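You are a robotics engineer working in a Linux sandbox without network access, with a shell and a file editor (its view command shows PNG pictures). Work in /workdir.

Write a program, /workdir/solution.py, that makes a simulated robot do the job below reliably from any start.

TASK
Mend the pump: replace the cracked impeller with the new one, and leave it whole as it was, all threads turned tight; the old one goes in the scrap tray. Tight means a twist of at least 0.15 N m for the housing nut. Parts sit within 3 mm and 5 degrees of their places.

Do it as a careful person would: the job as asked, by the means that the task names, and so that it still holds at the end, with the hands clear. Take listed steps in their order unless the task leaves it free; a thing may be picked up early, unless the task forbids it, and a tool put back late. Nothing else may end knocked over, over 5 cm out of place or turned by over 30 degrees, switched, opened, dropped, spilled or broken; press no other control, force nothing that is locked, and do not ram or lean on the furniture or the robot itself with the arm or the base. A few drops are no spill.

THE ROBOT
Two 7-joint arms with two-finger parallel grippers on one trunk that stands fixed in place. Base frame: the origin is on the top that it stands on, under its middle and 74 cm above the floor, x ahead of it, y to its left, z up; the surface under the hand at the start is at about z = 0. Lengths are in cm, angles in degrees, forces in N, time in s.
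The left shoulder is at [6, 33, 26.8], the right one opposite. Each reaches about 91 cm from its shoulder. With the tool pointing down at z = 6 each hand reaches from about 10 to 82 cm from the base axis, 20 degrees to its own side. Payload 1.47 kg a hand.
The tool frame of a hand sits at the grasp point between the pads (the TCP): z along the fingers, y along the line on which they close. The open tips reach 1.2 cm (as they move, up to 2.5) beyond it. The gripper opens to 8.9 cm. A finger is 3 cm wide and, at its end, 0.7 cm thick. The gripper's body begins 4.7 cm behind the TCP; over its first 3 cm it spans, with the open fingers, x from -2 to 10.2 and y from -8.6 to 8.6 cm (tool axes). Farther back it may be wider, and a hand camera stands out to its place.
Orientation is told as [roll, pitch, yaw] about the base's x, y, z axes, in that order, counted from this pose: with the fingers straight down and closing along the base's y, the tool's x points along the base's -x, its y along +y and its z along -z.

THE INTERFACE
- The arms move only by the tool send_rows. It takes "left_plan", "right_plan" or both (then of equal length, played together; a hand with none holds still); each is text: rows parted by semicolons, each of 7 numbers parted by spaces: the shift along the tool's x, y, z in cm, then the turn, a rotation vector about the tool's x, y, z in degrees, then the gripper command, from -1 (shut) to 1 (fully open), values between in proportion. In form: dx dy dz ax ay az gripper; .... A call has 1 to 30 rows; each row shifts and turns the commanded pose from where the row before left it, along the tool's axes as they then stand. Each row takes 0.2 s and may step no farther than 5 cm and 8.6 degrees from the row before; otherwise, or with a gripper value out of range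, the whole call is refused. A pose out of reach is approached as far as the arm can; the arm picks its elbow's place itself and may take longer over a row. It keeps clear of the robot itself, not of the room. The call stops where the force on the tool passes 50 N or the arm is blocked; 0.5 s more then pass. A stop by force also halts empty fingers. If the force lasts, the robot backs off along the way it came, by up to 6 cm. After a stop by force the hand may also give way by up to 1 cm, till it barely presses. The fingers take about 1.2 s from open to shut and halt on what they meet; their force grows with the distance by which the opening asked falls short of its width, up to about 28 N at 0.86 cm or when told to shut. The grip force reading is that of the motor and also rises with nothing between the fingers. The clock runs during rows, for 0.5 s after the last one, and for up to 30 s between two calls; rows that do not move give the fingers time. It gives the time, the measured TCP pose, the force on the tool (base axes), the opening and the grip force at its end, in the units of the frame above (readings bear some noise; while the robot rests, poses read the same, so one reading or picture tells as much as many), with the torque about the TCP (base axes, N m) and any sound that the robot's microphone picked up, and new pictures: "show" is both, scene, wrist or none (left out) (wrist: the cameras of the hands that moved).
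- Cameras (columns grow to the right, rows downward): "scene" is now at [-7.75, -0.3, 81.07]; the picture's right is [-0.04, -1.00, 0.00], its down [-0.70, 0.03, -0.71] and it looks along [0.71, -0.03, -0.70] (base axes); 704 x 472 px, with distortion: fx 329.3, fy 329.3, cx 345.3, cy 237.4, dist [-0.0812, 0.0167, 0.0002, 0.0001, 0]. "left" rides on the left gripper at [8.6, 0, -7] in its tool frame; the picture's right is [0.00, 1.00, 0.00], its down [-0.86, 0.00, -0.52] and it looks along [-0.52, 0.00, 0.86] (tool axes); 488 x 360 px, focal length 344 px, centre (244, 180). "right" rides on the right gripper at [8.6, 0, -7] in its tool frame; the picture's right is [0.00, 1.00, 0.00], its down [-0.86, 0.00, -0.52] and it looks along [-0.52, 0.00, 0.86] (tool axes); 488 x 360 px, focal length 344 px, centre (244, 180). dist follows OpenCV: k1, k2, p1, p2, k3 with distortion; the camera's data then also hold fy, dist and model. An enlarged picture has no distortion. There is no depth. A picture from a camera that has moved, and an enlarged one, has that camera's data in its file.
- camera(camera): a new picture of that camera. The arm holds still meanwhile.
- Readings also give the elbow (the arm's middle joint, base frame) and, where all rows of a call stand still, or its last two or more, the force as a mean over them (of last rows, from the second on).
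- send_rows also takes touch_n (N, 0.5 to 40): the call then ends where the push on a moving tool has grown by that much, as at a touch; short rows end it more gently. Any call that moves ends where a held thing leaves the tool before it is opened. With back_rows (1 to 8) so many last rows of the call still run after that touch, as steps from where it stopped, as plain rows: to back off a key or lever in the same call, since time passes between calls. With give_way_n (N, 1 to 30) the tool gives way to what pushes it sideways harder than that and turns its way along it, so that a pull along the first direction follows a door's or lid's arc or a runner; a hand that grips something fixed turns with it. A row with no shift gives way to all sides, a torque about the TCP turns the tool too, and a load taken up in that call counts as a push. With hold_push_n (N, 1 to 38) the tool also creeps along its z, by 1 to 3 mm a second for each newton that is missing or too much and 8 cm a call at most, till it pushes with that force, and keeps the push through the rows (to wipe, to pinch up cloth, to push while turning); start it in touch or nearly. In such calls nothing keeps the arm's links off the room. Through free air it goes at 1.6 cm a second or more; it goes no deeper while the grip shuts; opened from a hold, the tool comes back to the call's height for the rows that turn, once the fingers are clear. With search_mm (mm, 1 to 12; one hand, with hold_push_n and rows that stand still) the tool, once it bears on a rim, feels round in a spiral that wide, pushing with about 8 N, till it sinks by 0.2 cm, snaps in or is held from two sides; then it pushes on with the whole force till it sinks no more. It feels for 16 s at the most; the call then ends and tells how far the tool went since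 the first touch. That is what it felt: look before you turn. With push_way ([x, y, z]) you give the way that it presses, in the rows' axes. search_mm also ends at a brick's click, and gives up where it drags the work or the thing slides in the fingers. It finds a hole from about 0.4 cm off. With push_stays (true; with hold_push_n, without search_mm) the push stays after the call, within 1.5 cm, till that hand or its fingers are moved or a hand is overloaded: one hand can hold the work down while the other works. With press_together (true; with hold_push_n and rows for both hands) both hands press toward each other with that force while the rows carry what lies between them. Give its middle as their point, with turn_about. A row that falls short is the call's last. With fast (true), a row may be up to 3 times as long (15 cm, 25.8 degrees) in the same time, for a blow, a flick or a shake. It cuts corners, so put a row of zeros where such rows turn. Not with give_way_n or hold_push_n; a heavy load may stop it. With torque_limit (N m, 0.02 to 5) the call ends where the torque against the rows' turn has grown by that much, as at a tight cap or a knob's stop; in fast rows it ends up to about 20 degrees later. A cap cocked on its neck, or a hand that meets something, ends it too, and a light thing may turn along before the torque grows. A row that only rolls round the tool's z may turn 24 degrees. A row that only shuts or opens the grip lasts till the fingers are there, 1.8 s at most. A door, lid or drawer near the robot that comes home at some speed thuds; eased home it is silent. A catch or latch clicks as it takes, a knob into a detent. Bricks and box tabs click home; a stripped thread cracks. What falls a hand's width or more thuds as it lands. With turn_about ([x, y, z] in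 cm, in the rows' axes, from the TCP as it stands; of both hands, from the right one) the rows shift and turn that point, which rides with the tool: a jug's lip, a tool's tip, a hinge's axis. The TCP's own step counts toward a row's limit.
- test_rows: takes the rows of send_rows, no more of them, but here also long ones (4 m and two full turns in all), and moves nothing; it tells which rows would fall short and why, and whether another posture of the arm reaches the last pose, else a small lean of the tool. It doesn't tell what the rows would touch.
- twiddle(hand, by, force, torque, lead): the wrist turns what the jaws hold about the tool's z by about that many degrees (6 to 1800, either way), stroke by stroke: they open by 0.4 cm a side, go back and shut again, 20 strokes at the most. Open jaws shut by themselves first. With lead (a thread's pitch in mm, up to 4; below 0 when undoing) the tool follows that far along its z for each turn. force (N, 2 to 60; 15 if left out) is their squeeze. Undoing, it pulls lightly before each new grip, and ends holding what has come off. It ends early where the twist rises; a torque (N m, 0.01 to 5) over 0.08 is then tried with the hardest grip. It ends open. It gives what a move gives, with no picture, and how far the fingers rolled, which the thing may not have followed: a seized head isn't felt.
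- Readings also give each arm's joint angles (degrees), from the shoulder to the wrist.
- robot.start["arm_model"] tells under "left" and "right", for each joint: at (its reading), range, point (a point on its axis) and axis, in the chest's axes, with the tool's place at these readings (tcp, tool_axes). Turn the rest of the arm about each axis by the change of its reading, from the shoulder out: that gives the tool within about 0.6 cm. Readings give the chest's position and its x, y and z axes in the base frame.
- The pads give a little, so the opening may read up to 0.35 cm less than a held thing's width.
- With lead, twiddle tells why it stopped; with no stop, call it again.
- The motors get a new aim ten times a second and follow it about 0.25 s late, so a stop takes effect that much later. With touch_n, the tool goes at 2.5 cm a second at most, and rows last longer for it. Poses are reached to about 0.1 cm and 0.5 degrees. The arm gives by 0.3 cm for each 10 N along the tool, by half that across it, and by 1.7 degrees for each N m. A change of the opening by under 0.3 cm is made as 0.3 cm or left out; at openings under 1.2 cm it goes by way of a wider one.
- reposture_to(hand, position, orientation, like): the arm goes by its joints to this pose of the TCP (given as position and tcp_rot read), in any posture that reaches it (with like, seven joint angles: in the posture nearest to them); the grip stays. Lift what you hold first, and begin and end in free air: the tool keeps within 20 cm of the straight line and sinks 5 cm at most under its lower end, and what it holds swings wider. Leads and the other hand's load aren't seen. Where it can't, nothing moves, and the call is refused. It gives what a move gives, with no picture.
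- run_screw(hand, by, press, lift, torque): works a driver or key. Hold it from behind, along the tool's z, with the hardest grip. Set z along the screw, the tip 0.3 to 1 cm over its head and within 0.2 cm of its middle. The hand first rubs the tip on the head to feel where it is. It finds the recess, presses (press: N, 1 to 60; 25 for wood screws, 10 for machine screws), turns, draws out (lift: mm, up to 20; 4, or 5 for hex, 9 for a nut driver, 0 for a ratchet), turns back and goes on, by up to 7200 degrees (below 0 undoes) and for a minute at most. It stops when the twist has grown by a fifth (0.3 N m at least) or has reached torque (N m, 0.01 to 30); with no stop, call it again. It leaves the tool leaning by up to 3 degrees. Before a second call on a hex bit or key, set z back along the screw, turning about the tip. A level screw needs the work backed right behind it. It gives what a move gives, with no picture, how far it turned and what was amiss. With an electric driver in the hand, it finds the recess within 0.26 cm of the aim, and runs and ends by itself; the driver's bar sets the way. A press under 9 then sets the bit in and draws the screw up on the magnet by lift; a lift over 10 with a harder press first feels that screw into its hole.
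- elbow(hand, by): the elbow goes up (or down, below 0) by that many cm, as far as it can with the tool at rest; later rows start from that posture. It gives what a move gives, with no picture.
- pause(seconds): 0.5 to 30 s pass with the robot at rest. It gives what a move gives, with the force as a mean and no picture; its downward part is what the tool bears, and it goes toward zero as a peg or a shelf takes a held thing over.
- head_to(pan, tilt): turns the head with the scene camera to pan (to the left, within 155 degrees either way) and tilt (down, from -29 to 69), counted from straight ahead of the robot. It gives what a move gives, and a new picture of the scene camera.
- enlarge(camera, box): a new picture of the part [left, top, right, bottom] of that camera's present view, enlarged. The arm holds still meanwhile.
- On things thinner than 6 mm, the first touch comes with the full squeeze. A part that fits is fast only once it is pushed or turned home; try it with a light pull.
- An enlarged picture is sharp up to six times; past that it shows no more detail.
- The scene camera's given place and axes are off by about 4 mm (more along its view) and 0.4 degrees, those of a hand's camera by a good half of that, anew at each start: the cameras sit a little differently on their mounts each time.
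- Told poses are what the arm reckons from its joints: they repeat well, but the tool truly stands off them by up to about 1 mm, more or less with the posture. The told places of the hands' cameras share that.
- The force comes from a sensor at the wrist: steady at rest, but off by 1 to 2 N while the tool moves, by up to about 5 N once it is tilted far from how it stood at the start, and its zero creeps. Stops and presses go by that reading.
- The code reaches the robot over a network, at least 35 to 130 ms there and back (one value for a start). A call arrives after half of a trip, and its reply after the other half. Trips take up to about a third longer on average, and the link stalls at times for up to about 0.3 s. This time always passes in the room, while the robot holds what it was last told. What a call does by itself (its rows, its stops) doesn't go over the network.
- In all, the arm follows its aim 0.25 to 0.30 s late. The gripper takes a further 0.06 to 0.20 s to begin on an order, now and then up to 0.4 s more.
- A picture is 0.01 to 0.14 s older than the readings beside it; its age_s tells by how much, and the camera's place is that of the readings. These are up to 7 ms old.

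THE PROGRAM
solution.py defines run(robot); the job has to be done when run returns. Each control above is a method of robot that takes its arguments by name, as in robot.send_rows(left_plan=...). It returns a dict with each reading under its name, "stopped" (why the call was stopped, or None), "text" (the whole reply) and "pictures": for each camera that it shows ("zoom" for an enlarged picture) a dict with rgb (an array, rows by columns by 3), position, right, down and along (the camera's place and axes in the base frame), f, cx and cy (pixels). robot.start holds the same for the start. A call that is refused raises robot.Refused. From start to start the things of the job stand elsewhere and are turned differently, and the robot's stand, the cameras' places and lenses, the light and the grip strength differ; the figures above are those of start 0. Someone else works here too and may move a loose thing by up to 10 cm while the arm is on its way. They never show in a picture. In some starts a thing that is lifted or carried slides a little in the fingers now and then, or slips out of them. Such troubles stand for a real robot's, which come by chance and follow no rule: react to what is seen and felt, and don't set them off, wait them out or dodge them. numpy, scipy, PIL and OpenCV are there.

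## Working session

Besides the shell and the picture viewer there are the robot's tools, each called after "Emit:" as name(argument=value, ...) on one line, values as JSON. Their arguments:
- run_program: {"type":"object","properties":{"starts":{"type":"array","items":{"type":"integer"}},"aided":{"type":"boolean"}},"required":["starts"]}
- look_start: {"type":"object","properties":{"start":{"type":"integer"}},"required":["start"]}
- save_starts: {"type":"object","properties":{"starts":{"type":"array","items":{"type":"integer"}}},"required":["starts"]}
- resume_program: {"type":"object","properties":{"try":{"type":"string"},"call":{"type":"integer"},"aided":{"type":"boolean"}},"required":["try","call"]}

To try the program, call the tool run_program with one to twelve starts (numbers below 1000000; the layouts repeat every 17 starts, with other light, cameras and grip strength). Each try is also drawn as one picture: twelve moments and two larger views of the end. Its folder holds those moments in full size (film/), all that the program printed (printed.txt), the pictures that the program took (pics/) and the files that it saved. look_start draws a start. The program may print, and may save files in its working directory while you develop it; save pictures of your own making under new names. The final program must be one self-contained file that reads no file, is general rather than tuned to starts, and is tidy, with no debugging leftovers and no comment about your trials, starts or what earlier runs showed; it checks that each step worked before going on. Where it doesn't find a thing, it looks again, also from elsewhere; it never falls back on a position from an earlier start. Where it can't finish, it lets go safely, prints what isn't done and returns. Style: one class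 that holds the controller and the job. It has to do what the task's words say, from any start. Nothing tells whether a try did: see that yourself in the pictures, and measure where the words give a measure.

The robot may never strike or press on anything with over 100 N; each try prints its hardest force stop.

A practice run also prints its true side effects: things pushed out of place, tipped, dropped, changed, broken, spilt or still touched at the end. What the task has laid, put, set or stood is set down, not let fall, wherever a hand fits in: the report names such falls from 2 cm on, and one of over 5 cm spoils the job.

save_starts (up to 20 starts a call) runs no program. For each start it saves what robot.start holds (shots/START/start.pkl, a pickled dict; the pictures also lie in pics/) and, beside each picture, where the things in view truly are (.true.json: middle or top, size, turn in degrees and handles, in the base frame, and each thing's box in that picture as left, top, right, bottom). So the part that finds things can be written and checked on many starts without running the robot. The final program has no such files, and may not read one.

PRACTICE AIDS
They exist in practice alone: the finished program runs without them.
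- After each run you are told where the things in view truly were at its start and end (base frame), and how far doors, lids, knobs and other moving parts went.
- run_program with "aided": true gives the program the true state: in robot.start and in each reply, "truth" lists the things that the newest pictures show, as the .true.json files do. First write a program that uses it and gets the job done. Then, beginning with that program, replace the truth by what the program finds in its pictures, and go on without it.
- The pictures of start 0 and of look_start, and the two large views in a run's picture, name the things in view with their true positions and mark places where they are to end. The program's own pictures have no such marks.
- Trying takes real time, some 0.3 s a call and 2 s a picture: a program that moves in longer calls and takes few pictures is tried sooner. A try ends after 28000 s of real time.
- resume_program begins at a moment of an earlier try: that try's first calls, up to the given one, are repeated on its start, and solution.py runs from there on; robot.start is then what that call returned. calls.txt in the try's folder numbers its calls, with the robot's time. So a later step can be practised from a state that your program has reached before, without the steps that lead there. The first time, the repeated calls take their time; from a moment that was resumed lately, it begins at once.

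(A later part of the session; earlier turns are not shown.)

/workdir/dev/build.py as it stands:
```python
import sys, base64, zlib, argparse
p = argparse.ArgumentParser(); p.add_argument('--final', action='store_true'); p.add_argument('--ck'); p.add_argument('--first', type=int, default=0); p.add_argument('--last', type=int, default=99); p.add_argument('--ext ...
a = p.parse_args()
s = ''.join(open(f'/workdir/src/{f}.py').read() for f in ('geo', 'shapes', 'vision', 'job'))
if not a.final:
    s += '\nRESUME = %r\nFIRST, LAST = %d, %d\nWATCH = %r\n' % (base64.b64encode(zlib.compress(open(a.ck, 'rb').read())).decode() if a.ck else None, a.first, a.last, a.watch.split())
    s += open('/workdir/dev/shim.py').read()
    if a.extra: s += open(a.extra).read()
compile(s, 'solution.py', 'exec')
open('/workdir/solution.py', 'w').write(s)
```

```bash
cd /workdir && cat src/geo.py src/shapes.py
```

```text
"""Mends the pump: nuts and housing off, impeller swapped, housing and nuts back on.

Lengths are in cm and angles in degrees. A pose, of a hand or of a part, is
[x, y, z, yaw, lean about x, lean about y]; a hand's yaw counts whole turns.
A part's pose is that of the middle of its foot.
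"""
from contextlib import suppress
from functools import partial
from itertools import product

import cv2
import numpy as np
from scipy.spatial.transform import Rotation

SIDE = {'left': 1, 'right': -1}
UP = np.array([0., 0., 1.])
FLIP = np.diag([-1., 1., -1.])      # the tool's axes at yaw 0, fingers down
ALL, LEVEL, FLAT, LEANING = [0, 1, 2, 3, 4, 5], [0, 1, 2, 3], [0, 1, 3], [0, 1, 3, 4, 5]    # a fit's free terms
TRAVEL, PARKED = 20., 33.           # heights of the TCP: over the kit, over everything
OPEN_PLACE = (32., 0.)              # ahead of the trunk, where either hand can turn freely
TUCKED = [10, -49, -39, 130, -29, 92, 35]       # joint angles of a parked arm that leave the most room
ROLL = 145                          # how far the wrist rolls to either side of its middle
MAP_MIDDLE, MAP_HALF, CELL = (45., 0.), 65., .5
SEEN, SURE = .72, .93               # shares of confirmed edges: one that will do, one that leaves no doubt
CLOSE, WIDE = 3, 11                 # how far round a guess a thing is looked for
ASKEW, TOPPLED, OVERTURNED = 10, 50, 130        # tilts of a part
ATTEMPTS = 30


# ---------------------------------------------------------------- geometry

def turn(vector):
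    return Rotation.from_rotvec(vector, degrees=True).as_matrix()


def heading(angle):
    return np.stack([np.cos(np.radians(angle)), np.sin(np.radians(angle))], -1)


def bearing(vector):
    return np.degrees(np.arctan2(vector[1], vector[0]))


def nearest(angle, to, period=360.):
    """The angle, shifted by whole periods to lie nearest to another."""
    return angle - period * np.round((angle - to) / period)


def apart(a, b):
    return float(np.hypot(a[0] - b[0], a[1] - b[1]))


def pose_at(place, z, yaw=0., lean=(0., 0.)):
    return np.array([place[0], place[1], z, yaw, lean[0], lean[1]], float)


def raised(pose, by):
    return pose + [0, 0, by, 0, 0, 0]


def backed(pose, by):
    """The pose moved along its own upward axis."""
    return pose + np.r_[by * axes(pose)[:, 2], 0, 0, 0]


def axes(pose):
    return turn([pose[4], pose[5], 0]) @ turn([0, 0, pose[3]])


def tilt(pose):
    return float(np.hypot(pose[4], pose[5]))


def pose_of(place, rotation, yaw_near=0.):
    hinge = np.cross(UP, rotation[:, 2])
    sine = np.linalg.norm(hinge)
    lean = (hinge / sine if sine > 1e-9 else np.array([1., 0, 0])) \
        * np.degrees(np.arctan2(sine, rotation[2, 2]))
    yaw = bearing(turn(lean).T @ rotation[:, 0])
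    return pose_at(place, place[2], nearest(yaw, yaw_near), lean)


def compose(a, b):
    """Pose b, given in the frame of pose a, in the frame that a is given in."""
    return pose_of(a[:3] + axes(a) @ b[:3], axes(a) @ axes(b), a[3] + b[3])


def inverse(pose):
    return pose_of(-pose[:3] @ axes(pose), axes(pose).T, -pose[3])


def flipped(pose, height):
    """The pose of a thing of that height, turned upside down in its place."""
    return compose(pose, pose_at((0, 0), height, 0, (180, 0)))


def finger_reach(width):
    """How far the finger tips stand beyond the TCP at this opening."""
    return float(np.interp(width, [0, 2.2, 3.6, 5.3, 6.7, 8.9], [2.47, 2.56, 2.49, 2.27, 1.98, 1.29]))


def shoulder(hand):
    return np.array([6., 33. * SIDE[hand], 26.8])


def tool_frame(arm, angles):
    """The place, from the chest, and the axes of the hand's pose at these joint angles."""
    place, frame = np.array(arm['tcp']), np.array(arm['tool_axes']).T @ FLIP
    for angle, at, point, axis in list(zip(angles, arm['at'], arm['point'], arm['axis']))[::-1]:
        rotation = turn((angle - at) * np.array(axis))
        place, frame = point + rotation @ (place - point), rotation @ frame
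    return place, frame


def middle_yaw(hand, place):
    """The yaw that puts the wrist's roll in the middle of its range at this place."""
    return bearing(place[:2] - shoulder(hand)[:2]) + 180 * SIDE[hand]


def wound(hand, pose):
    """The pose with its yaw brought into the wrist's range."""
    return pose_at(pose, pose[2], nearest(pose[3], middle_yaw(hand, pose)), pose[4:])


def carried_to(hand, pose, place, z):
    """An upright pose at that place with about the same roll of the wrist."""
    roll = np.clip(pose[3] - middle_yaw(hand, pose), -ROLL, ROLL)
    return pose_at(place, z, middle_yaw(hand, place) + roll)


def parking(hand, pose):
    """Where the hand waits, beside the work area."""
    return carried_to(hand, pose, shoulder(hand)[:2] + 30 * heading(50 * SIDE[hand]), PARKED)


def swung(pose, vector, about):
    """The pose turned by a rotation vector about a point."""
    rotation = turn(vector)
    return pose_of(about[:3] + rotation @ (pose[:3] - about[:3]), rotation @ axes(pose), pose[3] + vector[2])


def leaned(hand, pose, by, about):
    """The pose leaned toward the shoulder, about a point."""
    return swung(pose, [*(-by * heading(middle_yaw(hand, pose) - 90)), 0], about)


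def wrist(hand, pose):
    """Where the forearm ends."""
    axis, out = axes(pose)[:, 2], np.r_[-heading(middle_yaw(hand, pose)), 0]
    aside = out - axis * (axis @ out)
    return pose[:3] + 24.7 * axis - 7.6 * aside / np.linalg.norm(aside)


def stretch(hand, pose):
    """How far the wrist lies beyond an easy reach; the arm gives out at about 4."""
    return np.linalg.norm(wrist(hand, pose) - shoulder(hand)) - 60


def strain(hand, pose):
    """How awkward the pose is for the arm: 0 is easy, 10 or more is at its limit."""
    near = 30 - apart(pose, shoulder(hand))
    twist = abs(pose[3] - middle_yaw(hand, pose)) - ROLL
    camera = pose[:3] + axes(pose) @ [-9, 0, 8]
    cramp = 24 - min(apart(camera, post) for post in (*map(shoulder, SIDE), (0, 0)))
    return np.maximum([stretch(hand, pose), near, twist, cramp], 0) ** 2 @ [1 / 2, 1 / 8, 1 / 40, 1 / 16]


def lofted(hand, pose):
    """The pose drawn back to the height for travel, and leaned as far as the arm needs to reach that."""
    rise = max(0, TRAVEL - pose[2])
    pose = backed(pose, rise / axes(pose)[2, 2]) if tilt(pose) < 45 else raised(pose, rise + 3 * (rise > 0))
    while stretch(hand, pose) > 2 and tilt(pose) < 40:
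        pose = leaned(hand, pose, 3, pose[:3])
    return pose


def place_strain(hand, place):
    """How awkward it is for the arm to reach down to the place."""
    return min(strain(hand, pose_at(place, 14, middle_yaw(hand, place) + roll)) for roll in (-90, 0, 90))


def line(start, end, step, degrees=8.3):
    change = end - start
    angle = np.linalg.norm(change[3:]) * (1 + max(0, tilt(start) - 5, tilt(end) - 5) / 200)
    count = int(np.ceil(max(1, np.linalg.norm(change[:3]) / step, angle / degrees)))
    return [start + change * (k + 1) / count for k in range(count)]


def arc(hand, start, end, step):
    """Poses from start to end along a bow round the shoulder."""
    ends = [[apart(pose, shoulder(hand)), bearing(pose[:2] - shoulder(hand)[:2])] for pose in (start, end)]
    swing = np.radians(abs(ends[1][1] - ends[0][1])) * max(ends[0][0], ends[1][0])
    length = np.linalg.norm([swing, ends[1][0] - ends[0][0], end[2] - start[2]])
    count = max(len(line(start, end, step)), int(np.ceil(length / step)))
    return [np.r_[shoulder(hand)[:2] + radius * heading(angle), pose[2:]] for (radius, angle), pose
            in zip(np.linspace(*ends, count + 1)[1:], np.linspace(start, end, count + 1)[1:])]


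def route(hand, start, goal, step):
    """Poses from start to goal that pass over the kit and end slowly."""
    near, poses = backed(goal, .3), [start]
    if apart(start, goal) > 2 or abs(start[3] - goal[3]) > 20:
        up, over = lofted(hand, start), lofted(hand, near)
        poses += line(start, up, step)
        if abs(up[2] - over[2]) > 8:
            low = min(up, over, key=lambda pose: pose[2])
            inward = max(0, apart(low, shoulder(hand)) - 50) * heading(middle_yaw(hand, low))
            poses += arc(hand, up, pose_at(low[:2] + inward, max(up[2], over[2]), low[3]), step)
        poses += arc(hand, poses[-1], over, step)
    return poses[1:] + line(poses[-1], near, step) + [goal, goal]


def thinned(poses, count):
    """No more than that many of the poses: the corners of their path and an even spread."""
    poses = np.array(poses)
    while len(poses) > count:
        steps, skips = (np.linalg.norm((poses[k:] - poses[:-k]) * [1, 1, 1, .3, .3, .3], axis=1) for k in (1, 2))
        poses = np.delete(poses, 1 + np.argmin(steps[1:] + steps[:-1] - .97 * skips), 0)
    return poses


def rows_text(poses, width):
    """The rows that lead through the poses, from the first on, with this opening."""
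    rows = []
    for start, end in zip(poses, poses[1:]):
        tool = axes(start) @ FLIP
        spin = Rotation.from_matrix(tool.T @ axes(end) @ FLIP).as_rotvec(degrees=True)
        rows.append([*((end[:3] - start[:3]) @ tool), *spin, np.clip(width / 4.45 - 1, -1, 1)])
    return ';'.join(' '.join('%.4f' % number for number in row) for row in rows)


def hand_points(width):
    """Points on the underside of the hand, in the frame of its pose."""
    half = width / 2
    finger = [(x, side * y, z) for side in (1, -1) for x, y, z in
              [(x, y, -finger_reach(width)) for x in (-1, 1) for y in (half, half + .8)]
              + [(x, y, z) for x in (-1.5, 1.5) for y, z in ((half + 1.5, 0), (half + 4.2, 3.5))]]
    body = [(x, y, z) for x in (-11, -7, -3, 2) for y in (-4.5, 0, 4.5) for z in (4.7, 9)]
    neck = [(*(5 * heading(angle)), z) for angle in range(0, 360, 60) for z in (11, 16, 21)]
    return np.array(finger + body + neck, float)


def finger_track(width):
    """Points that the finger tips pass as the hand comes in, in the frame of its pose."""
    return np.array(list(product((-1.5, 1.5), np.array([-1, 1]) * (width / 2 + .4), np.arange(-2, 3.5, .4))))


def extent_of(shape):
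    return max(np.abs(outline).max() for outline, _, _ in shape)


def lowest(shape, pose):
    """The height of the shape's lowest point."""
    up = axes(pose)[2]
    return pose[2] + min((outline @ up[:2]).min() + min(bottom * up[2], top * up[2]) for outline, bottom, top in shape)


def gaps(shape, pose, points):
    """About how far each point lies outside the shape; below 0 inside."""
    local = (points - pose[:3]) @ axes(pose)
    return np.min([(local @ normals.T - limits).max(1) for normals, limits in map(faces, shape)], 0)


def faces(prism):
    outline, bottom, top = prism
    side = np.roll(outline, -1, 0) - outline
    normals = side[:, ::-1] * [1, -1] / np.linalg.norm(side, axis=1, keepdims=True)
    return (np.vstack([np.c_[normals, np.zeros(len(side))], UP, -UP]),
            np.r_[(normals * outline).sum(1), top, -bottom])


# ---------------------------------------------------------------- the kit's shapes
# A shape is a list of upright convex prisms (outline, bottom, top); one without height is a mark.

def disc(radius, bottom, top, at=(0, 0)):
    return radius * heading(np.arange(0, 360, 10)) + at, bottom, top


def ring(radius, z, at=(0, 0)):
    return disc(radius, z + .02, z + .02, at)


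def bore(radius, z, at=(0, 0)):
    """The mouth of a hole in an underside."""
    return disc(radius, z - .02, z + .1, at)


def block(x, y, bottom, top, yaw=0.):
    corners = np.array([[x[0], y[0]], [x[1], y[0]], [x[1], y[1]], [x[0], y[1]]])
    return corners @ turn([0, 0, yaw])[:2, :2].T, bottom, top


def flange(corner, bottom, top):
    return np.vstack([stud + corner * heading(bearing(stud) + np.linspace(-60, 60, 9))
                      for stud in STUDS]), bottom, top


def shifted(shape, at, z):
    return [(outline + at, bottom + z, top + z) for outline, bottom, top in shape]


def fingers(width):
    """The fingers in the frame of the hand's pose."""
    sections = (1.2, .9, -finger_reach(width), 1), (1.5, 1.4, -.3, 4), (1.5, 3, 2.8, 6)
    return [block((-half, half), sorted([side * width / 2, side * (width / 2 + thick)]), bottom, top)
            for side in (1, -1) for half, thick, bottom, top in sections]


BOARD_TOP = .9
STUDS = 4.6 * heading(np.array([0., 120., 240.]))
PITCH = .1
# Heights over the pump's foot.
PLATE_TOP, SHAFT_TOP, NUT_SEAT, STUD_TOP = 6.6, 8.6, 9.7, 10.9

# Twists on a nut in N m: it bears on the housing, it is surely tight, it has had enough.
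SNUG, TIGHT, ENOUGH = .11, .2, .25

NUT = [disc(1.1, .7, 1.92), disc(.79, 0, .7), ring(.315, 1.92), bore(.315, 0)]
HOUSING = [disc(3.06, 0, 2.5), flange(.89, 2.5, 3.1), disc(1.09, 3.4, 4.75), ring(1.39, 3.1)] \
    + [ring(.37, 3.1, stud) for stud in STUDS] + [bore(.37, 2.5, stud) for stud in STUDS] + [bore(2.67, 0)]
IMPELLER = [disc(1.3, 0, 2.2), ring(.82, 2.2), ring(.64, 2.19)] \
    + [block((1.2, 2.2), (-.16, .16), 0, 2.2, yaw) for yaw in range(0, 360, 45)] \
    + [disc(.225, 0, 2.2, 2.28 * heading(yaw)) for yaw in range(0, 360, 45)]
BARE_PUMP = [block((-6.5, 6.5), (-8, 8), 0, 2), flange(.89, 5.9, 6.5), disc(2.95, 6.5, PLATE_TOP),
             disc(.58, PLATE_TOP, SHAFT_TOP)] \
    + [disc(.3, 6.5, STUD_TOP - .3, stud) for stud in STUDS] \
    + [disc(.2, STUD_TOP - .3, STUD_TOP, stud) for stud in STUDS]
TRAY = [(np.vstack([corner + 1.2 * heading(yaw + np.linspace(0, 90, 7)) for corner, yaw in
                    (((4.3, 5.3), 0), ((-4.3, 5.3), 90), ((-4.3, -5.3), 180), ((4.3, -5.3), 270))]), 0, 2.8)]

# Where no other thing can be.
PUMP_CORE = [BARE_PUMP[0], disc(3, 0, 6.5)]

# What the hand has to keep clear of.
PUMP_BULK = [BARE_PUMP[0], block((-2.9, 2.9), (-5.7, 5.7), 0, 2.5), block((-1.1, 1.1), (-8, 8), 0, 5.5),
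             flange(1., 0, 11.7)]
TRAY_BULK = [block((-5.5, 5.5), (-6.5, 6.5), 0, .4)] \
    + [block((5.1, 5.5), (-6.5, 6.5), 0, 2.8, yaw) for yaw in (0, 180)] \
    + [block((6.1, 6.5), (-5.5, 5.5), 0, 2.8, yaw) for yaw in (90, 270)]

NUTS = ['first nut', 'second nut', 'third nut']
# period: of the yaw (0: round); weight: in N; grip: the TCP's height over the foot; waist: that of the gripped band;
# width: across that band; bite: how far leaning fingers reach past it; opening: of the fingers as they come;
# tilts: in which it may lie; proof: the share of confirmed edges that it takes to believe in it at a new place.
KINDS = {
    'nut': dict(shape=NUT, bulk=[disc(1.2, 0, 1.9)], radius=1.2, height=1.9, period=0, weight=.35,
                grip=3.1, waist=1.3, width=2.2, bite=.77, opening=4.2, tilts=(0, 64, 90, 180), proof=.85),
    'housing': dict(shape=HOUSING, bulk=[flange(.9, 0, 4.8)], radius=5.5, height=4.8, period=120, weight=2.9,
                    grip=6., waist=4.45, width=2.15, bite=.45, opening=4.4, tilts=(0, 18, 45, 90, 148, 180),
                    proof=.8, overturned=dict(waist=.8, width=6.05, bite=.8, opening=7.4)),
    'impeller': dict(shape=IMPELLER, bulk=[disc(2.5, 0, 2.2)], radius=2.5, height=2.2, period=45, weight=.45,
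                     grip=2.65, waist=1.1, width=4.85, bite=1.7, opening=6., tilts=(0, 18, 45, 90), proof=.88),
    'tray': dict(shape=TRAY, bulk=TRAY_BULK, radius=8.5, height=2.8, period=180, opening=8.9, proof=.55),
    'pump': dict(shape=BARE_PUMP, bulk=PUMP_BULK, radius=8., height=11.6, period=360, opening=8.9),
}


def kind(name, pose=None):
    """What is known of the thing. In some poses it has to be gripped elsewhere."""
    part = KINDS[name.split()[-1]]
    return {**part, **part.get('overturned', {})} if pose is not None and tilt(pose) > OVERTURNED else part


def middle_of(name, pose):
    return backed(pose, kind(name)['height'] / 2)[:3]


def between_fingers(name, hand, pose):
    """Whether a hand of that pose could be holding a part of that pose."""
    axis = np.array([(backed(pose, z) - hand)[:3] for z in np.linspace(.6, kind(name)['height'] - .4, 9)])
    return (abs(axis @ axes(hand) - [0, 0, -1.5]) < [2.2, .7, 1.8]).all(1).any()
```

Emit:
resume_program(try="060_start342", call=872)

```text
start 342: the program ran to its end; ended at 2184 s after 527 calls; force stops 0; side effects: none; picture: runs/061_start342/film.png
truly, at the start (base frame, cm): impeller middle [7.3, 13.4, 1.1], turned 111.0 degrees; pump housing middle [27.2, 0.0, 9.9], turned -90.0 degrees; housing nut middle [30.6, 0.0, 11.5], turned -90.0 degrees; housing nut middle [23.7, 4.0, 11.5], turned -90.0 degrees; housing nut middle [23.7, -4.0, 11.5], turned -90.0 degrees; scrap tray top [34.0, 21.5, 1.3], turned -90.0 degrees; water pump leaflet middle [56.6, 26.2, 13.3], turned -89.0 degrees; scrap tray middle [34.0, 21.5, 2.3], turned -90.0 degrees; striped t-shirt middle [56.8, -13.0, 3.9], its own corners (two of the hem, then the upper outer ends) [[64.9,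 -13.4, 0.6], [57.3, -15.3, 0.5], [55.2, -3.2, 0.5], [62.9, -20.3, 0.7]], the middle of its top edge [47.8, -7.7, 0.5], 17% lying open; white washing basket middle [57.7, -12.0, 4.5], turned -90.0 degrees; water pump body middle [26.0, 0.0, 6.4], turned -90.0 degrees; water pump kit board middle [28.0, 0.0, 0.5], turned -90.0 degrees
truly, at the end (base frame, cm): pump housing middle [26.6, 0.5, 9.9], turned -86.0 degrees; housing nut middle [30.0, 0.8, 11.5], turned -171.0 degrees; housing nut middle [22.8, 4.3, 11.5], turned -90.0 degrees; housing nut middle [23.4, -3.7, 11.5], turned 36.0 degrees; cracked impeller middle [34.1, 21.7, 2.4], turned -28.0 degrees; scrap tray top [34.0, 21.5, 1.3], turned -90.0 degrees
To run the first nut down: resumed.
To run the first nut down: the first nut was missed by the fingers.
To run the first nut down: the first nut was missed by the fingers.
To run the first nut down: the first nut was missed by the fingers.
end 2184.0
```

```bash
cd /workdir && ls runs | tail -3 && grep -n "PRINT\|== step" runs/061_start342/log.txt | head -20 && sed -n 1,90p runs/061_start342/log.txt | cut -c1-220
```

```text
060_start346
060_start347
061_start342
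2:== step 8
3:PRINT To run the first nut down: resumed.
49:PRINT To run the first nut down: the first nut was missed by the fingers.
71:PRINT To run the first nut down: the first nut was missed by the fingers.
94:PRINT To run the first nut down: the first nut was missed by the fingers.
286:== step 9
419:== step 10
531:== step 11
584:== step 12
634:== step 13
636:PRINT end 2184.0
DROP
== step 8
PRINT To run the first nut down: resumed.
> put_on first nut 1.7 0.75
> pick_up first nut
> find first nut
> inspect first nut 3
> choose first nut
    goal [  37.89   -5.93   15.9  -270.      0.      0.  ] cost 0.0
   4 send 1371.8 r [37.91, -5.94, 15.93] [0.1, 0.0, 89.7] F [-1.2, -0.3, -1.1] Tz 0.01 w 8.85 j [ 146   15 -108  134   18   53  117]  {'touch_n': 12} 
    match 1 first nut r 3 [40.31 -5.06  0.9  -0.59  0.    0.  ] q 0.13 moved [2.42 0.87 0.  ] 0.1s n 1
    match 2 first nut r 3 [ 37.92  -7.15   2.   321.23 -56.35 -70.17] q 0.19 moved [ 0.03 -1.21  1.08] 1.0s n 34
> inspect first nut 3 -270.0
> choose first nut
    goal [  37.89   -5.93   15.9  -120.      0.      0.  ] cost 0.0
   8 send 1378.1 r [37.89, -5.97, 19.98] [-0.1, -0.1, -119.7] F [-1.0, -0.1, -0.9] Tz 0.0 w 8.85 j [ 154   18 -118  130   18   60  -34]   
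   9 send 1380.7 r [37.91, -5.94, 15.9] [-0.1, -0.1, -119.8] F [-0.5, 0.0, -1.0] Tz 0.02 w 8.85 j [ 149   13 -111  134   15   52  -32]  {'touch_n': 12} 
    match 3 first nut r 3 [39.54 -7.54  0.9  -0.42  0.    0.  ] q 0.17 moved [ 1.65 -1.61  0.  ] 0.0s n 1
    match 4 first nut r 3 [ 37.39  -8.3    1.61 353.8   -6.91 -63.63] q 0.21 moved [-0.5  -2.38  0.69] 1.0s n 34
> look_round first nut
   12 send 1384.8 r [25.91, -0.27, 27.97] [0.2, 0.0, -80.6] F [-1.3, 0.2, -0.6] Tz 0.01 w 8.85 j [ 161   45 -122  124   37   85  -74]   
    match 5 first nut r 2.6 [44.51 -7.14  0.    2.05  0.    0.  ] q 0.75 moved [0.08 0.03 0.  ] 0.0s n 1
    match 6 first nut r 2.6 [ 45.13  -6.28   1.1  427.77  83.31 -34.05] q 0.91 moved [0.71 0.88 1.08] 1.3s n 68
    match 7 first nut r 2.6 [ 4.09 -1.77  0.    3.04  0.    0.  ] q 0.25 moved [-0.63 -1.37  0.  ] 0.0s n 1
    match 8 first nut r 2.6 [  5.84  -1.78   0.71 354.51  -6.12 -63.71] q 0.46 moved [ 1.1  -1.39  0.69] 0.8s n 34
    match 9 first nut r 2.6 [23.   -8.38  0.9   0.    0.    0.  ] q 0.00 moved [0. 0. 0.] 0.0s n 1
    match 10 first nut r 2.6 [21.64 -2.87 11.31 93.99 63.85  4.45] q 0.53 moved [-1.36  5.5  10.39] 2.7s n 170
    match 11 first nut r 2.6 [ 32.18 -31.19   0.9   -0.85   0.     0.  ] q 0.25 moved [-1.4  -1.56  0.  ] 0.0s n 1
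    match 12 first nut r 2.6 [ 35.07 -32.03   0.71 186.22  -6.93  63.62] q 0.46 moved [ 1.5  -2.42 -0.21] 1.4s n 68
    match 13 first nut r 2.6 [ 43.63 -20.92   0.9    0.19   0.     0.  ] q 0.18 moved [1.38 2.46 0.  ] 0.1s n 1
    match 14 first nut r 2.6 [ 40.51 -24.48   0.71 181.46  -1.63  63.98] q 0.30 moved [-2.21 -0.27  0.69] 1.4s n 68
> inspect first nut 2
> choose first nut
    goal [45.13 -6.28 15.1   0.    0.    0.  ] cost 0.511
   21 send 1396.9 r [45.1, -6.2, 19.97] [0.2, -0.1, 0.0] F [-1.2, -0.3, -0.8] Tz 0.02 w 8.85 j [ 142   -9 -105  119  -10   59 -138]   
   22 send 1399.9 r [45.14, -6.24, 15.1] [0.1, -0.1, -0.2] F [-1.1, -0.3, -0.8] Tz 0.01 w 8.85 j [ 148  -16 -110  122  -19   53 -131]  {'touch_n': 12} 
    match 15 first nut r 2 [ 45.18  -6.28   1.1  428.47  83.72 -33.02] q 0.95 moved [ 0.05 -0.    0.  ] 0.0s n 1
> choose first nut
    goal [  43.88   -8.13    3.43 -286.12   21.79  -28.06] cost 13.265
   26 send 1407.9 r [37.99, -12.62, 20.03] [-19.6, 14.3, 162.2] F [-1.3, 0.2, -1.4] Tz -0.04 w 4.14 j [ 148   60 -123  153   68   60   -1]   
   27 send 1411.2 r [34.57, -15.47, 20.01] [-22.6, -28.1, 79.7] F [-1.2, 0.0, -1.9] Tz -0.05 w 4.14 j [ 156   78 -128  169   81   66   83]   
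   28 send 1418.2 r [41.34, -10.15, 7.94] [-22.7, -28.0, 79.9] F [-1.0, -0.1, -1.6] Tz -0.03 w 4.14 j [133  66 -89 156 118  54  66]  {'touch_n': 12} 
    match 16 first nut r 1 [ 45.14  -6.35   1.1  425.58  81.95 -37.21] q 0.96 moved [-0.04 -0.06  0.  ] 0.0s n 1
   31 send 1420.0 r [41.94, -9.66, 6.73] [-22.7, -28.0, 79.9] F [-1.4, -0.1, -1.6] Tz -0.05 w 4.14 j [130  66 -86 154 120  54  65]  {'touch_n': 12} 
   32 send 1422.5 r [43.21, -8.71, 4.43] [-22.6, -27.9, 79.6] F [-1.3, 0.0, -0.9] Tz -0.04 w 4.14 j [124  61 -80 149 124  48  60]  {'touch_n': 6} ['stopped in row 3 (right hand): TOUCH']
   33 send 1423.3 r [43.21, -8.72, 4.61] [-22.7, -27.9, 79.6] F [-1.0, 0.1, -1.2] Tz -0.04 w 4.14 j [124  61 -80 149 124  48  60]   
   34 send 1424.2 r [43.2, -8.71, 4.59] [-22.7, -27.9, 79.6] F [-0.9, 0.1, -1.2] Tz -0.04 w 4.14 j [124  61 -80 149 124  48  60]   
   35 send 1425.3 r [41.49, -9.95, 7.54] [-23.3, -28.1, 79.9] F [-1.1, -0.1, -1.6] Tz -0.03 w 4.14 j [132  58 -88 154 118  46  62]   
PRINT To run the first nut down: the first nut was missed by the fingers.
> put_on first nut 1.7 0.75
> pick_up first nut
> find first nut
> inspect first nut 3
> choose first nut
    goal [45.14 -6.35 16.1   0.    0.    0.  ] cost 0.464
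   39 send 1432.8 r [41.32, -9.71, 20.03] [8.3, 10.3, -103.7] F [-1.2, -0.1, -1.0] Tz -0.01 w 8.89 j [ 151   30 -122  140   38   49  -70]   
   40 send 1436.5 r [45.15, -6.21, 20.03] [-0.2, -0.2, 0.1] F [-1.0, -0.3, -0.8] Tz 0.01 w 8.89 j [ 148   -7 -112  119   -7   59 -140]   
   41 send 1439.0 r [45.12, -6.27, 16.06] [-0.2, -0.1, 0.0] F [-1.2, -0.1, -0.8] Tz 0.02 w 8.89 j [ 152  -12 -115  122  -14   54 -135]  {'touch_n': 12} 
    match 17 first nut r 3 [ 45.18  -6.28   1.1  428.37  83.66 -33.18] q 0.94 moved [0.03 0.06 0.  ] 0.1s n 1
> choose first nut
    goal [  44.37   -8.32    2.92 -291.63   27.89  -11.06] cost 15.393
   45 send 1447.2 r [42.16, -14.54, 20.07] [-21.6, -3.3, 149.2] F [-1.2, -0.6, -1.6] Tz -0.03 w 4.22 j [ 135   39 -122  143   60   63   10]   
   46 send 1450.0 r [40.72, -17.43, 20.02] [-0.2, -30.3, 68.5] F [-0.8, -0.2, -1.5] Tz -0.03 w 4.22 j [ 130   48 -127  150   71   73   77]   
   47 send 1456.7 r [43.4, -10.81, 7.75] [-0.2, -30.3, 68.7] F [-1.0, 0.3, -1.4] Tz -0.06 w 4.22 j [112  37 -88 146  93  53  68]  {'touch_n': 12} 
    match 18 first nut r 1 [ 45.25  -6.29   1.1  423.62  80.63 -39.99] q 0.97 moved [ 0.08 -0.01  0.  ] 0.0s n 1
   50 send 1458.6 r [43.71, -10.18, 6.52] [-0.6, -29.9, 68.2] F [-2.4, 0.1, 2.3] Tz -0.11 w 4.22 j [110  38 -84 144  96  52  67]  {'touch_n': 12} 
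   51 send 1459.6 r [43.69, -10.2, 6.46] [-0.3, -29.9, 68.0] F [-0.8, -0.2, -1.8] Tz -0.03 w 4.22 j [109  38 -84 144  96  52  68]  {'touch_n': 6} ['stopped in row 1 (right hand): TOUCH']
   52 send 1460.5 r [43.59, -10.22, 6.59] [-0.2, -29.9, 68.5] F [-0.9, -0.4, -1.4] Tz -0.04 w 4.22 j [109  38 -84 144  95  52  67]   
   53 send 1461.4 r [43.6, -10.22, 6.59] [-0.2, -29.9, 68.5] F [-0.9, -0.3, -1.4] Tz -0.04 w 4.22 j [109  38 -84 144  95  52  67]   
   54 send 1462.3 r [43.39, -10.65, 7.24] [0.6, -30.0, 68.6] F [-0.8, -0.2, -1.7] Tz -0.04 w 4.22 j [110  37 -86 145  93  53  68]   
PRINT To run the first nut down: the first nut was missed by the fingers.
   56 send 1467.9 r [25.58, -56.1, 33.08] [0.0, 0.2, -12.2] F [-0.8, 0.0, -0.5] Tz 0.02 w 4.22 j [  83   43 -148  130   21   89  119]   
> tuck right
   57 repo 1471.5 r [25.35, -56.79, 32.17] [0.5, -0.1, 126.1] F [-1.0, 0.2, -0.4] Tz 0.01 w 4.22 j [ 10 -49 -39 130 -29  92  35]  {'position': [25.3936399322804, -56.769877852102276, 32.11063255019056], 'like': [10.0, -4
> put_on first nut 1.7 0.75
> pick_up first nut
> find first nut
> inspect first nut 3
> choose first nut
    goal [  42.04   -8.48   15.59 -270.      8.44  -12.4 ] cost 1.5
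   60 send 1478.3 r [41.09, -9.25, 19.63] [-12.0, -8.1, 90.6] F [-1.3, -0.1, -0.8] Tz -0.01 w 8.89 j [ 34 -16   0 144   0  38 124]   
   61 send 1481.9 r [41.99, -8.5, 15.27] [-12.0, -8.1, 90.7] F [-1.2, 0.1, -1.0] Tz -0.01 w 8.89 j [ 34  -9   0 145   0  30 124]  {'touch_n': 12} 
    match 19 first nut r 3 [ 45.17  -6.28   1.1  426.36  82.45 -36.09] q 0.97 moved [-0.09  0.01  0.  ] 0.1s n 1
> choose first nut
    goal [  44.03   -8.9     2.42 -113.64   54.96  -24.06] cost 17.093
   65 send 1489.7 r [41.95, -13.42, 22.94] [0.2, 60.2, -113.4] F [-0.7, 0.0, -2.3] Tz -0.06 w 4.22 j [ 77 -59 -74 165 -20   6 -49]   
   66 send 1497.8 r [42.11, -13.3, 5.09] [0.5, 59.9, -113.1] F [-1.0, 0.7, -2.4] Tz -0.14 w 4.22 j [ 108  -65 -121  162  -25  -20  -75]  {'touch_n': 12} 
    match 20 first nut r 1 [ 45.17  -6.31   1.1  426.92  82.79 -35.29] q 0.99 moved [ 0.   -0.03  0.  ] 0.0s n 1
   69 send 1499.7 r [42.65, -12.13, 4.4] [-0.2, 60.2, -113.8] F [-0.1, 0.4, -2.2] Tz -0.02 w 4.22 j [ 112  -66 -122  160  -24  -22  -75]  {'touch_n': 12} 
   70 send 1501.7 r [43.47, -10.41, 3.4] [-0.3, 60.3, -113.8] F [-0.5, 0.4, -1.7] Tz -0.1 w 4.22 j [ 119  -68 -123  157  -22  -25  -75]  {'touch_n': 6} ['stopped in row 3 (right hand): TOUCH']
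```

View /workdir/runs/061_start342/film.png

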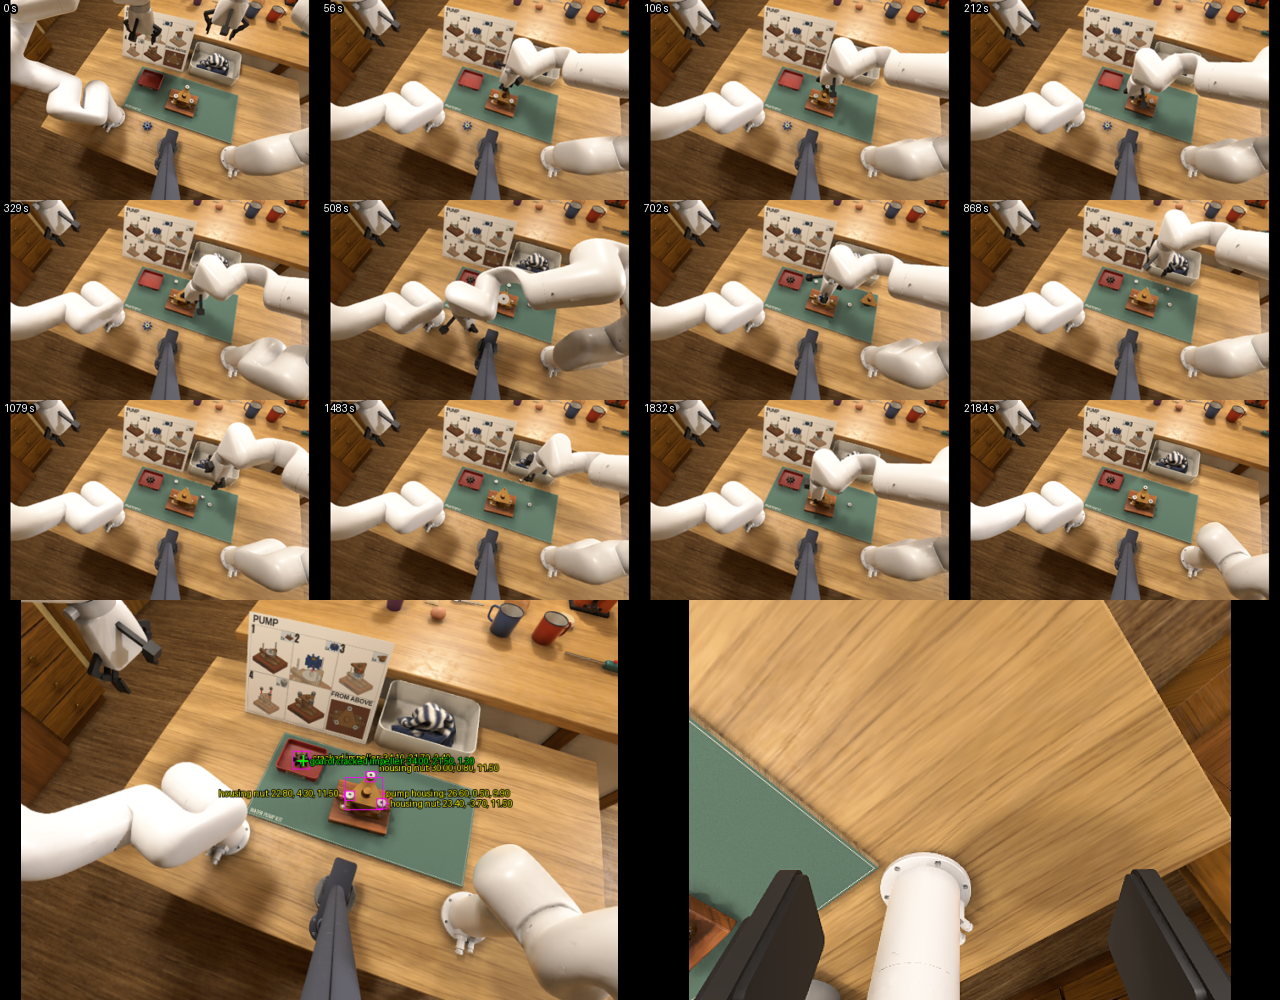

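```bash
cd /workdir && cp -r src /tmp/src_v14 && python3 dev/build.py --final && wc -l solution.py && awk 'length>120' solution.py | wc -l && grep -n "open(\|pickle\|shim\|truth\|import \|^class \|print(" solution.py && python3 -m pyflakes solution.py 2>&1 | head; python3 -c "import solution" && md5sum solution.py && cat src/vision.py
```

```text
1598 solution.py
0
7:from contextlib import suppress
8:from functools import partial
9:from itertools import product
11:import cv2
12:import numpy as np
13:from scipy.spatial.transform import Rotation
607:class PumpMender:
1572:                print('To %s: %s.' % (task, trouble))
1574:                print('To %s: %s.' % (task, trouble))
1592:            print('Not done: %s.' % '; '.join(step[0] for step in steps))
1594:            print('The pump is mended.')
python3.13: No module named pyflakes
b0b3530764ecb56abc4ed32e3db367e3  solution.py
# ---------------------------------------------------------------- seeing
# A view is a dict: a picture with its camera's place ('eye') and axes, and the shapes that
# stand in the way ('covers', each with its pose).

def view_of(picture, mount=np.zeros(6), covers=()):
    frame = np.column_stack([picture['right'], picture['down'], picture['along']]).astype(float)
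    told = dict(picture, eye=np.array(picture['position'], float), frame=frame, covers=list(covers),
                image=cv2.GaussianBlur(np.sqrt(np.float32(picture['rgb']) + 10), (0, 0), .8))
    return remounted(told, mount)


def remounted(view, mount):
    """The view with its camera shifted and turned about its own axes."""
    return dict(view, eye=view['eye'] + view['frame'] @ mount[:3], frame=view['frame'] @ turn(mount[3:]))


def project(view, points):
    local = (np.asarray(points, float) - view['eye']) @ view['frame']
    x, y = np.moveaxis(local[..., :2] / np.maximum(local[..., 2:], .1), -1, 0)
    if view.get('dist') is not None:
        k1, k2, p1, p2, k3 = view['dist']
        r2 = np.minimum(x * x + y * y, 3)
        bulge = 1 + r2 * (k1 + r2 * (k2 + r2 * k3))
        x, y = (x * bulge + 2 * p1 * x * y + p2 * (r2 + 2 * x * x),
                y * bulge + 2 * p2 * x * y + p1 * (r2 + 2 * y * y))
    return np.stack([view['cx'] + view['f'] * x, view['cy'] + view.get('fy', view['f']) * y], -1)


def in_frame(view, pixels, margin=3):
    size = np.array(view['rgb'].shape[1::-1])
    return ((pixels > margin) & (pixels < size - margin)).all(-1)


def sample(image, pixels):
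    return cv2.remap(image, np.float32(pixels - .5), None, cv2.INTER_LINEAR, borderMode=cv2.BORDER_REPLICATE)


def ground(centre, z, half, cell):
    """A square grid of points at height z, indexed [x, y]."""
    steps = np.arange(-round(half / cell), round(half / cell) + 1) * cell
    x, y = np.meshgrid(centre[0] + steps, centre[1] + steps, indexing='ij')
    return np.stack([x, y, np.full_like(x, z)], -1)


def blocked(prism, points, eye):
    """Which of the points the prism hides from the eye."""
    normals, limits = faces(prism)
    room, rate = limits - points @ normals.T, (eye - points) @ normals.T + 1e-12
    enter = np.where(rate < 0, room / rate, 0).max(1)
    leave = np.where(rate > 0, room / rate, 1).min(1)
    return np.maximum(enter, 0) < leave


def hidden(view, points):
    """Which of the points lie behind the view's covers."""
    behind = np.zeros(len(points), bool)
    for cover, at in view['covers']:
        for prism in cover:
            behind |= blocked(prism, (points - at[:3]) @ axes(at), (view['eye'] - at[:3]) @ axes(at))
    return behind


def seen_edges(view, shape, pose, gap=.15):
    """Points on the edges that the view shows of the shape, and their directions, in its frame."""
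    rotation = axes(pose)
    eye = (view['eye'] - pose[:3]) @ rotation
    found = []
    for owner, (outline, bottom, top) in enumerate(shape):
        side = np.roll(outline, -1, 0) - outline
        length = np.linalg.norm(side, axis=1)
        facing = (side[:, ::-1] * [1, -1] * (eye[:2] - outline)).sum(1) > 0
        ends = np.cumsum(length)
        along = np.arange(gap / 2, ends[-1], gap)
        k = np.searchsorted(ends, along)
        way = side[k] / length[k, None]
        place = outline[k] + way * (along - ends[k] + length[k])[:, None]
        rims = [(top - .01, eye[2] > top), (bottom + .01, eye[2] < bottom)]
        for z, in_sight in rims if top > bottom else rims[:1]:
            found += [[*p, z, *w, 0, owner] for p, w, front in zip(place, way, facing[k])
                      if in_sight or front and top > bottom]
        found += [[*corner, z, 0, 0, 1, owner] for corner in outline[facing != np.roll(facing, 1)]
                  for z in np.arange(bottom + gap, top - gap / 2, gap)]
    found = np.array(found)
    points, world = found[:, :3], found[:, :3] @ rotation.T + pose[:3]
    keep = in_frame(view, project(view, world)) & ~hidden(view, world)
    for owner, prism in enumerate(shape):
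        if prism[2] > prism[1]:
            keep &= ~blocked(prism, points, eye) | (found[:, 6] == owner)
    return points[keep], found[keep, 3:6]


def best_matches(view, shape, poses, radius, cell=.08, count=1):
    """Slides each of the poses over the level within the radius; gives the best (score, pose) pairs."""
    size = extent_of(shape) + 3
    level = np.mean([p[2] + max(prism[2] for prism in shape) * axes(p)[2, 2] * .8 for p in poses])
    grid = ground(poses[0], level, radius + size, cell)
    pixels = project(view, grid)
    scale = cell * view['f'] / np.linalg.norm(view['eye'] - poses[0][:3])
    flat = sample(cv2.GaussianBlur(view['image'], (0, 0), .4 * scale), pixels)
    gx, gy = cv2.Sobel(flat, -1, 0, 1, scale=1 / 8), cv2.Sobel(flat, -1, 1, 0, scale=1 / 8)
    field = np.dstack([(gx * gx - gy * gy).sum(2), 2 * (gx * gy).sum(2)])
    field *= (in_frame(view, pixels) / ((gx * gx + gy * gy).sum(2) + .1))[..., None]
    field = cv2.GaussianBlur(np.float32(field), (0, 0), .8)
    n = round(size / cell)
    offsets = ground((0, 0), 0, (len(grid) // 2 - n) * cell, cell)
    matches = []
    for pose in poses:
        points, ways = seen_edges(view, shape, pose, 2 * cell)
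        if len(points) < 10:
            continue
        rays = np.stack([points, points + .01 * ways]) @ axes(pose).T + pose[:3] - view['eye']
        start, end = (view['eye'] + rays * ((level - view['eye'][2]) / rays[..., 2:]))[..., :2]
        cells = np.round((start - poses[0][:2]) / cell).astype(int)
        inside = (np.abs(cells) <= n).all(1)
        template = np.zeros((2 * n + 1, 2 * n + 1, 2), np.float32)
        np.add.at(template, tuple(cells[inside].T + n),
                  -heading(2 * bearing((end - start)[inside].T)) / len(points))
        score = cv2.matchTemplate(field, template, cv2.TM_CCORR)
        score[np.linalg.norm(offsets, axis=2) > radius] = -1
        for _ in range(count):
            peak = np.unravel_index(score.argmax(), score.shape)
            matches.append((float(score[peak]), pose + [*offsets[peak], 0, 0, 0]))
            score[np.linalg.norm(offsets - offsets[peak], axis=2) < 1] = -1
    return sorted(matches, key=lambda match: -match[0])


def edge_marks(view, shape, pose, reach):
    """Pairs the shape's edge points with the picture's edges that lie within reach of them."""
    points, ways = seen_edges(view, shape, pose)
    if len(points) < 12:
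        return None
    world = points @ axes(pose).T + pose[:3]
    pixels = project(view, world)
    along = project(view, world + .01 * ways @ axes(pose).T) - pixels
    along /= np.linalg.norm(along, axis=1, keepdims=True) + 1e-12
    across = along[:, ::-1] * [1, -1]
    scale = view['f'] / ((world - view['eye']) @ view['frame'][:, 2])
    span = max(2.5, reach * scale.mean())
    steps = np.arange(-np.ceil(span) - 1, np.ceil(span) + 1.1, .5)
    line = pixels[:, None] + steps[:, None] * across[:, None]
    profile = sum(sample(view['image'], line + k * along[:, None]) for k in (-1, 0, 1)) / 3
    slope = np.linalg.norm(np.gradient(profile, .5, axis=1), axis=2)
    before, middle, after = slope[:, :-2], slope[:, 1:-1], slope[:, 2:]
    peak = (middle >= before) & (middle > after) & (middle > .15)
    merit = peak * middle / (middle + .6) * np.exp(-(steps[1:-1] / span) ** 2)
    at = np.arange(len(points)), merit.argmax(1)
    bend = np.minimum(before[at] - 2 * middle[at] + after[at], -1e-6)
    offset = steps[1:-1][at[1]] + np.clip((before[at] - after[at]) / bend / 4, -.25, .25)
    weight = peak[at] * middle[at] / (middle[at] + .4)
    return points, pixels + offset[:, None] * across, across / scale[:, None], weight


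def fit(views, shape, pose, free, reaches=(.3, .15, .08, .05), calibrate=False):
    """Draws the shape onto the edges in the views, by the free terms of its pose and, on request,
    the camera's mount. Gives the pose, the share of its edges that are confirmed, and the mount."""
    pose, mount = np.array(pose, float), np.zeros(6)

    def unpack(change):
        step = np.zeros(6)
        step[free] = change[:len(free)]
        rotation = turn(step[[4, 5, 3]]) @ axes(pose)
        return (pose_of(pose[:3] + step[:3], rotation, pose[3]),
                mount + change[len(free):] if calibrate else mount)

    def misses(at, on):
        rotation = axes(at)
        return np.concatenate([
            ((project(remounted(view, on), points @ rotation.T + at[:3]) - pixels) * across).sum(1)
            for view, (points, pixels, across, _) in zip(views, marks)])

    size = len(free) + 6 * calibrate
    stiffness = np.r_[np.full(len(free), 1e-4), np.full(6 * calibrate, .3)]
    for reach in reaches:
        marks = [edge_marks(remounted(view, mount), shape, pose, reach) for view in views]
        if any(mark is None for mark in marks):
            return pose, 0., mount
        weight = np.concatenate([mark[3] for mark in marks])
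        miss, change = misses(pose, mount), np.zeros(size)
        slopes = np.column_stack([(misses(*unpack(step)) - miss) * 100 for step in np.eye(size) / 100])
        pull = stiffness * np.r_[np.zeros(len(free)), mount][:size]
        for spread in reach * np.array([1, .5, .3, .3, .3]):
            trust = weight / (1 + ((miss + slopes @ change) / spread) ** 2)
            change = -np.linalg.solve(slopes.T * trust @ slopes + np.diag(stiffness),
                                      slopes.T @ (trust * miss) + pull)
        pose, mount = unpack(change)
    confirmed = (np.abs(misses(pose, mount)) < .06) & (weight > 0)
    return pose, float(confirmed.sum() / max(len(confirmed), 35 * extent_of(shape))), mount


def colours(view, grid):
    """Hue (degrees), saturation and value at the grid's points; the value is 0 outside the picture."""
    pixels = project(view, grid)
    rgb = sample(np.float32(view['rgb']), pixels) * in_frame(view, pixels)[..., None]
    return np.moveaxis(cv2.cvtColor(np.float32(rgb / 255), cv2.COLOR_RGB2HSV), 2, 0)


def coloured(name, hue, saturation, value, mirroring=False):
    """Where a thing of that name could be, by its colour; a nut's or the tray's gloss may be mirroring the room."""
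    if name == 'board':
        return (hue > 85) & (hue < 185) & (saturation > .07) & (value > .12)
    if name == 'tray':
        return ((hue < 13) | (hue > 340)) & (saturation > (.25 if mirroring else .45)) & (value > .2)
    if name == 'new impeller':
        return (hue > 200) & (hue < 250) & (saturation > .3) & (value > .1)
    if name == 'old impeller':
        return (value > 0) & (value < .36) & (saturation < .6)
    if name in NUTS:
        return (value > .15) & (saturation < (.55 if mirroring else .38))
    return (hue > 13) & (hue < 50) & (saturation > .35)


def morphed(mask, how, cells):
    kernel = cv2.getStructuringElement(cv2.MORPH_ELLIPSE, (cells, cells))
    return cv2.morphologyEx(np.uint8(mask), how, kernel) > 0


def patches(mask):
    """The mask's connected patches, the largest first."""
    count, labels, stats, _ = cv2.connectedComponentsWithStats(np.uint8(mask))
    return [labels == k + 1 for k in np.argsort(-stats[1:, cv2.CC_STAT_AREA])[:40]]


def hull(mask):
    outline = cv2.convexHull(cv2.findNonZero(np.uint8(mask)))
    return cv2.fillConvexPoly(np.zeros(mask.shape, np.uint8), outline, 1) > 0


def room_within(mask):
    return cv2.distanceTransform(np.uint8(mask), cv2.DIST_L2, 5) * CELL
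```

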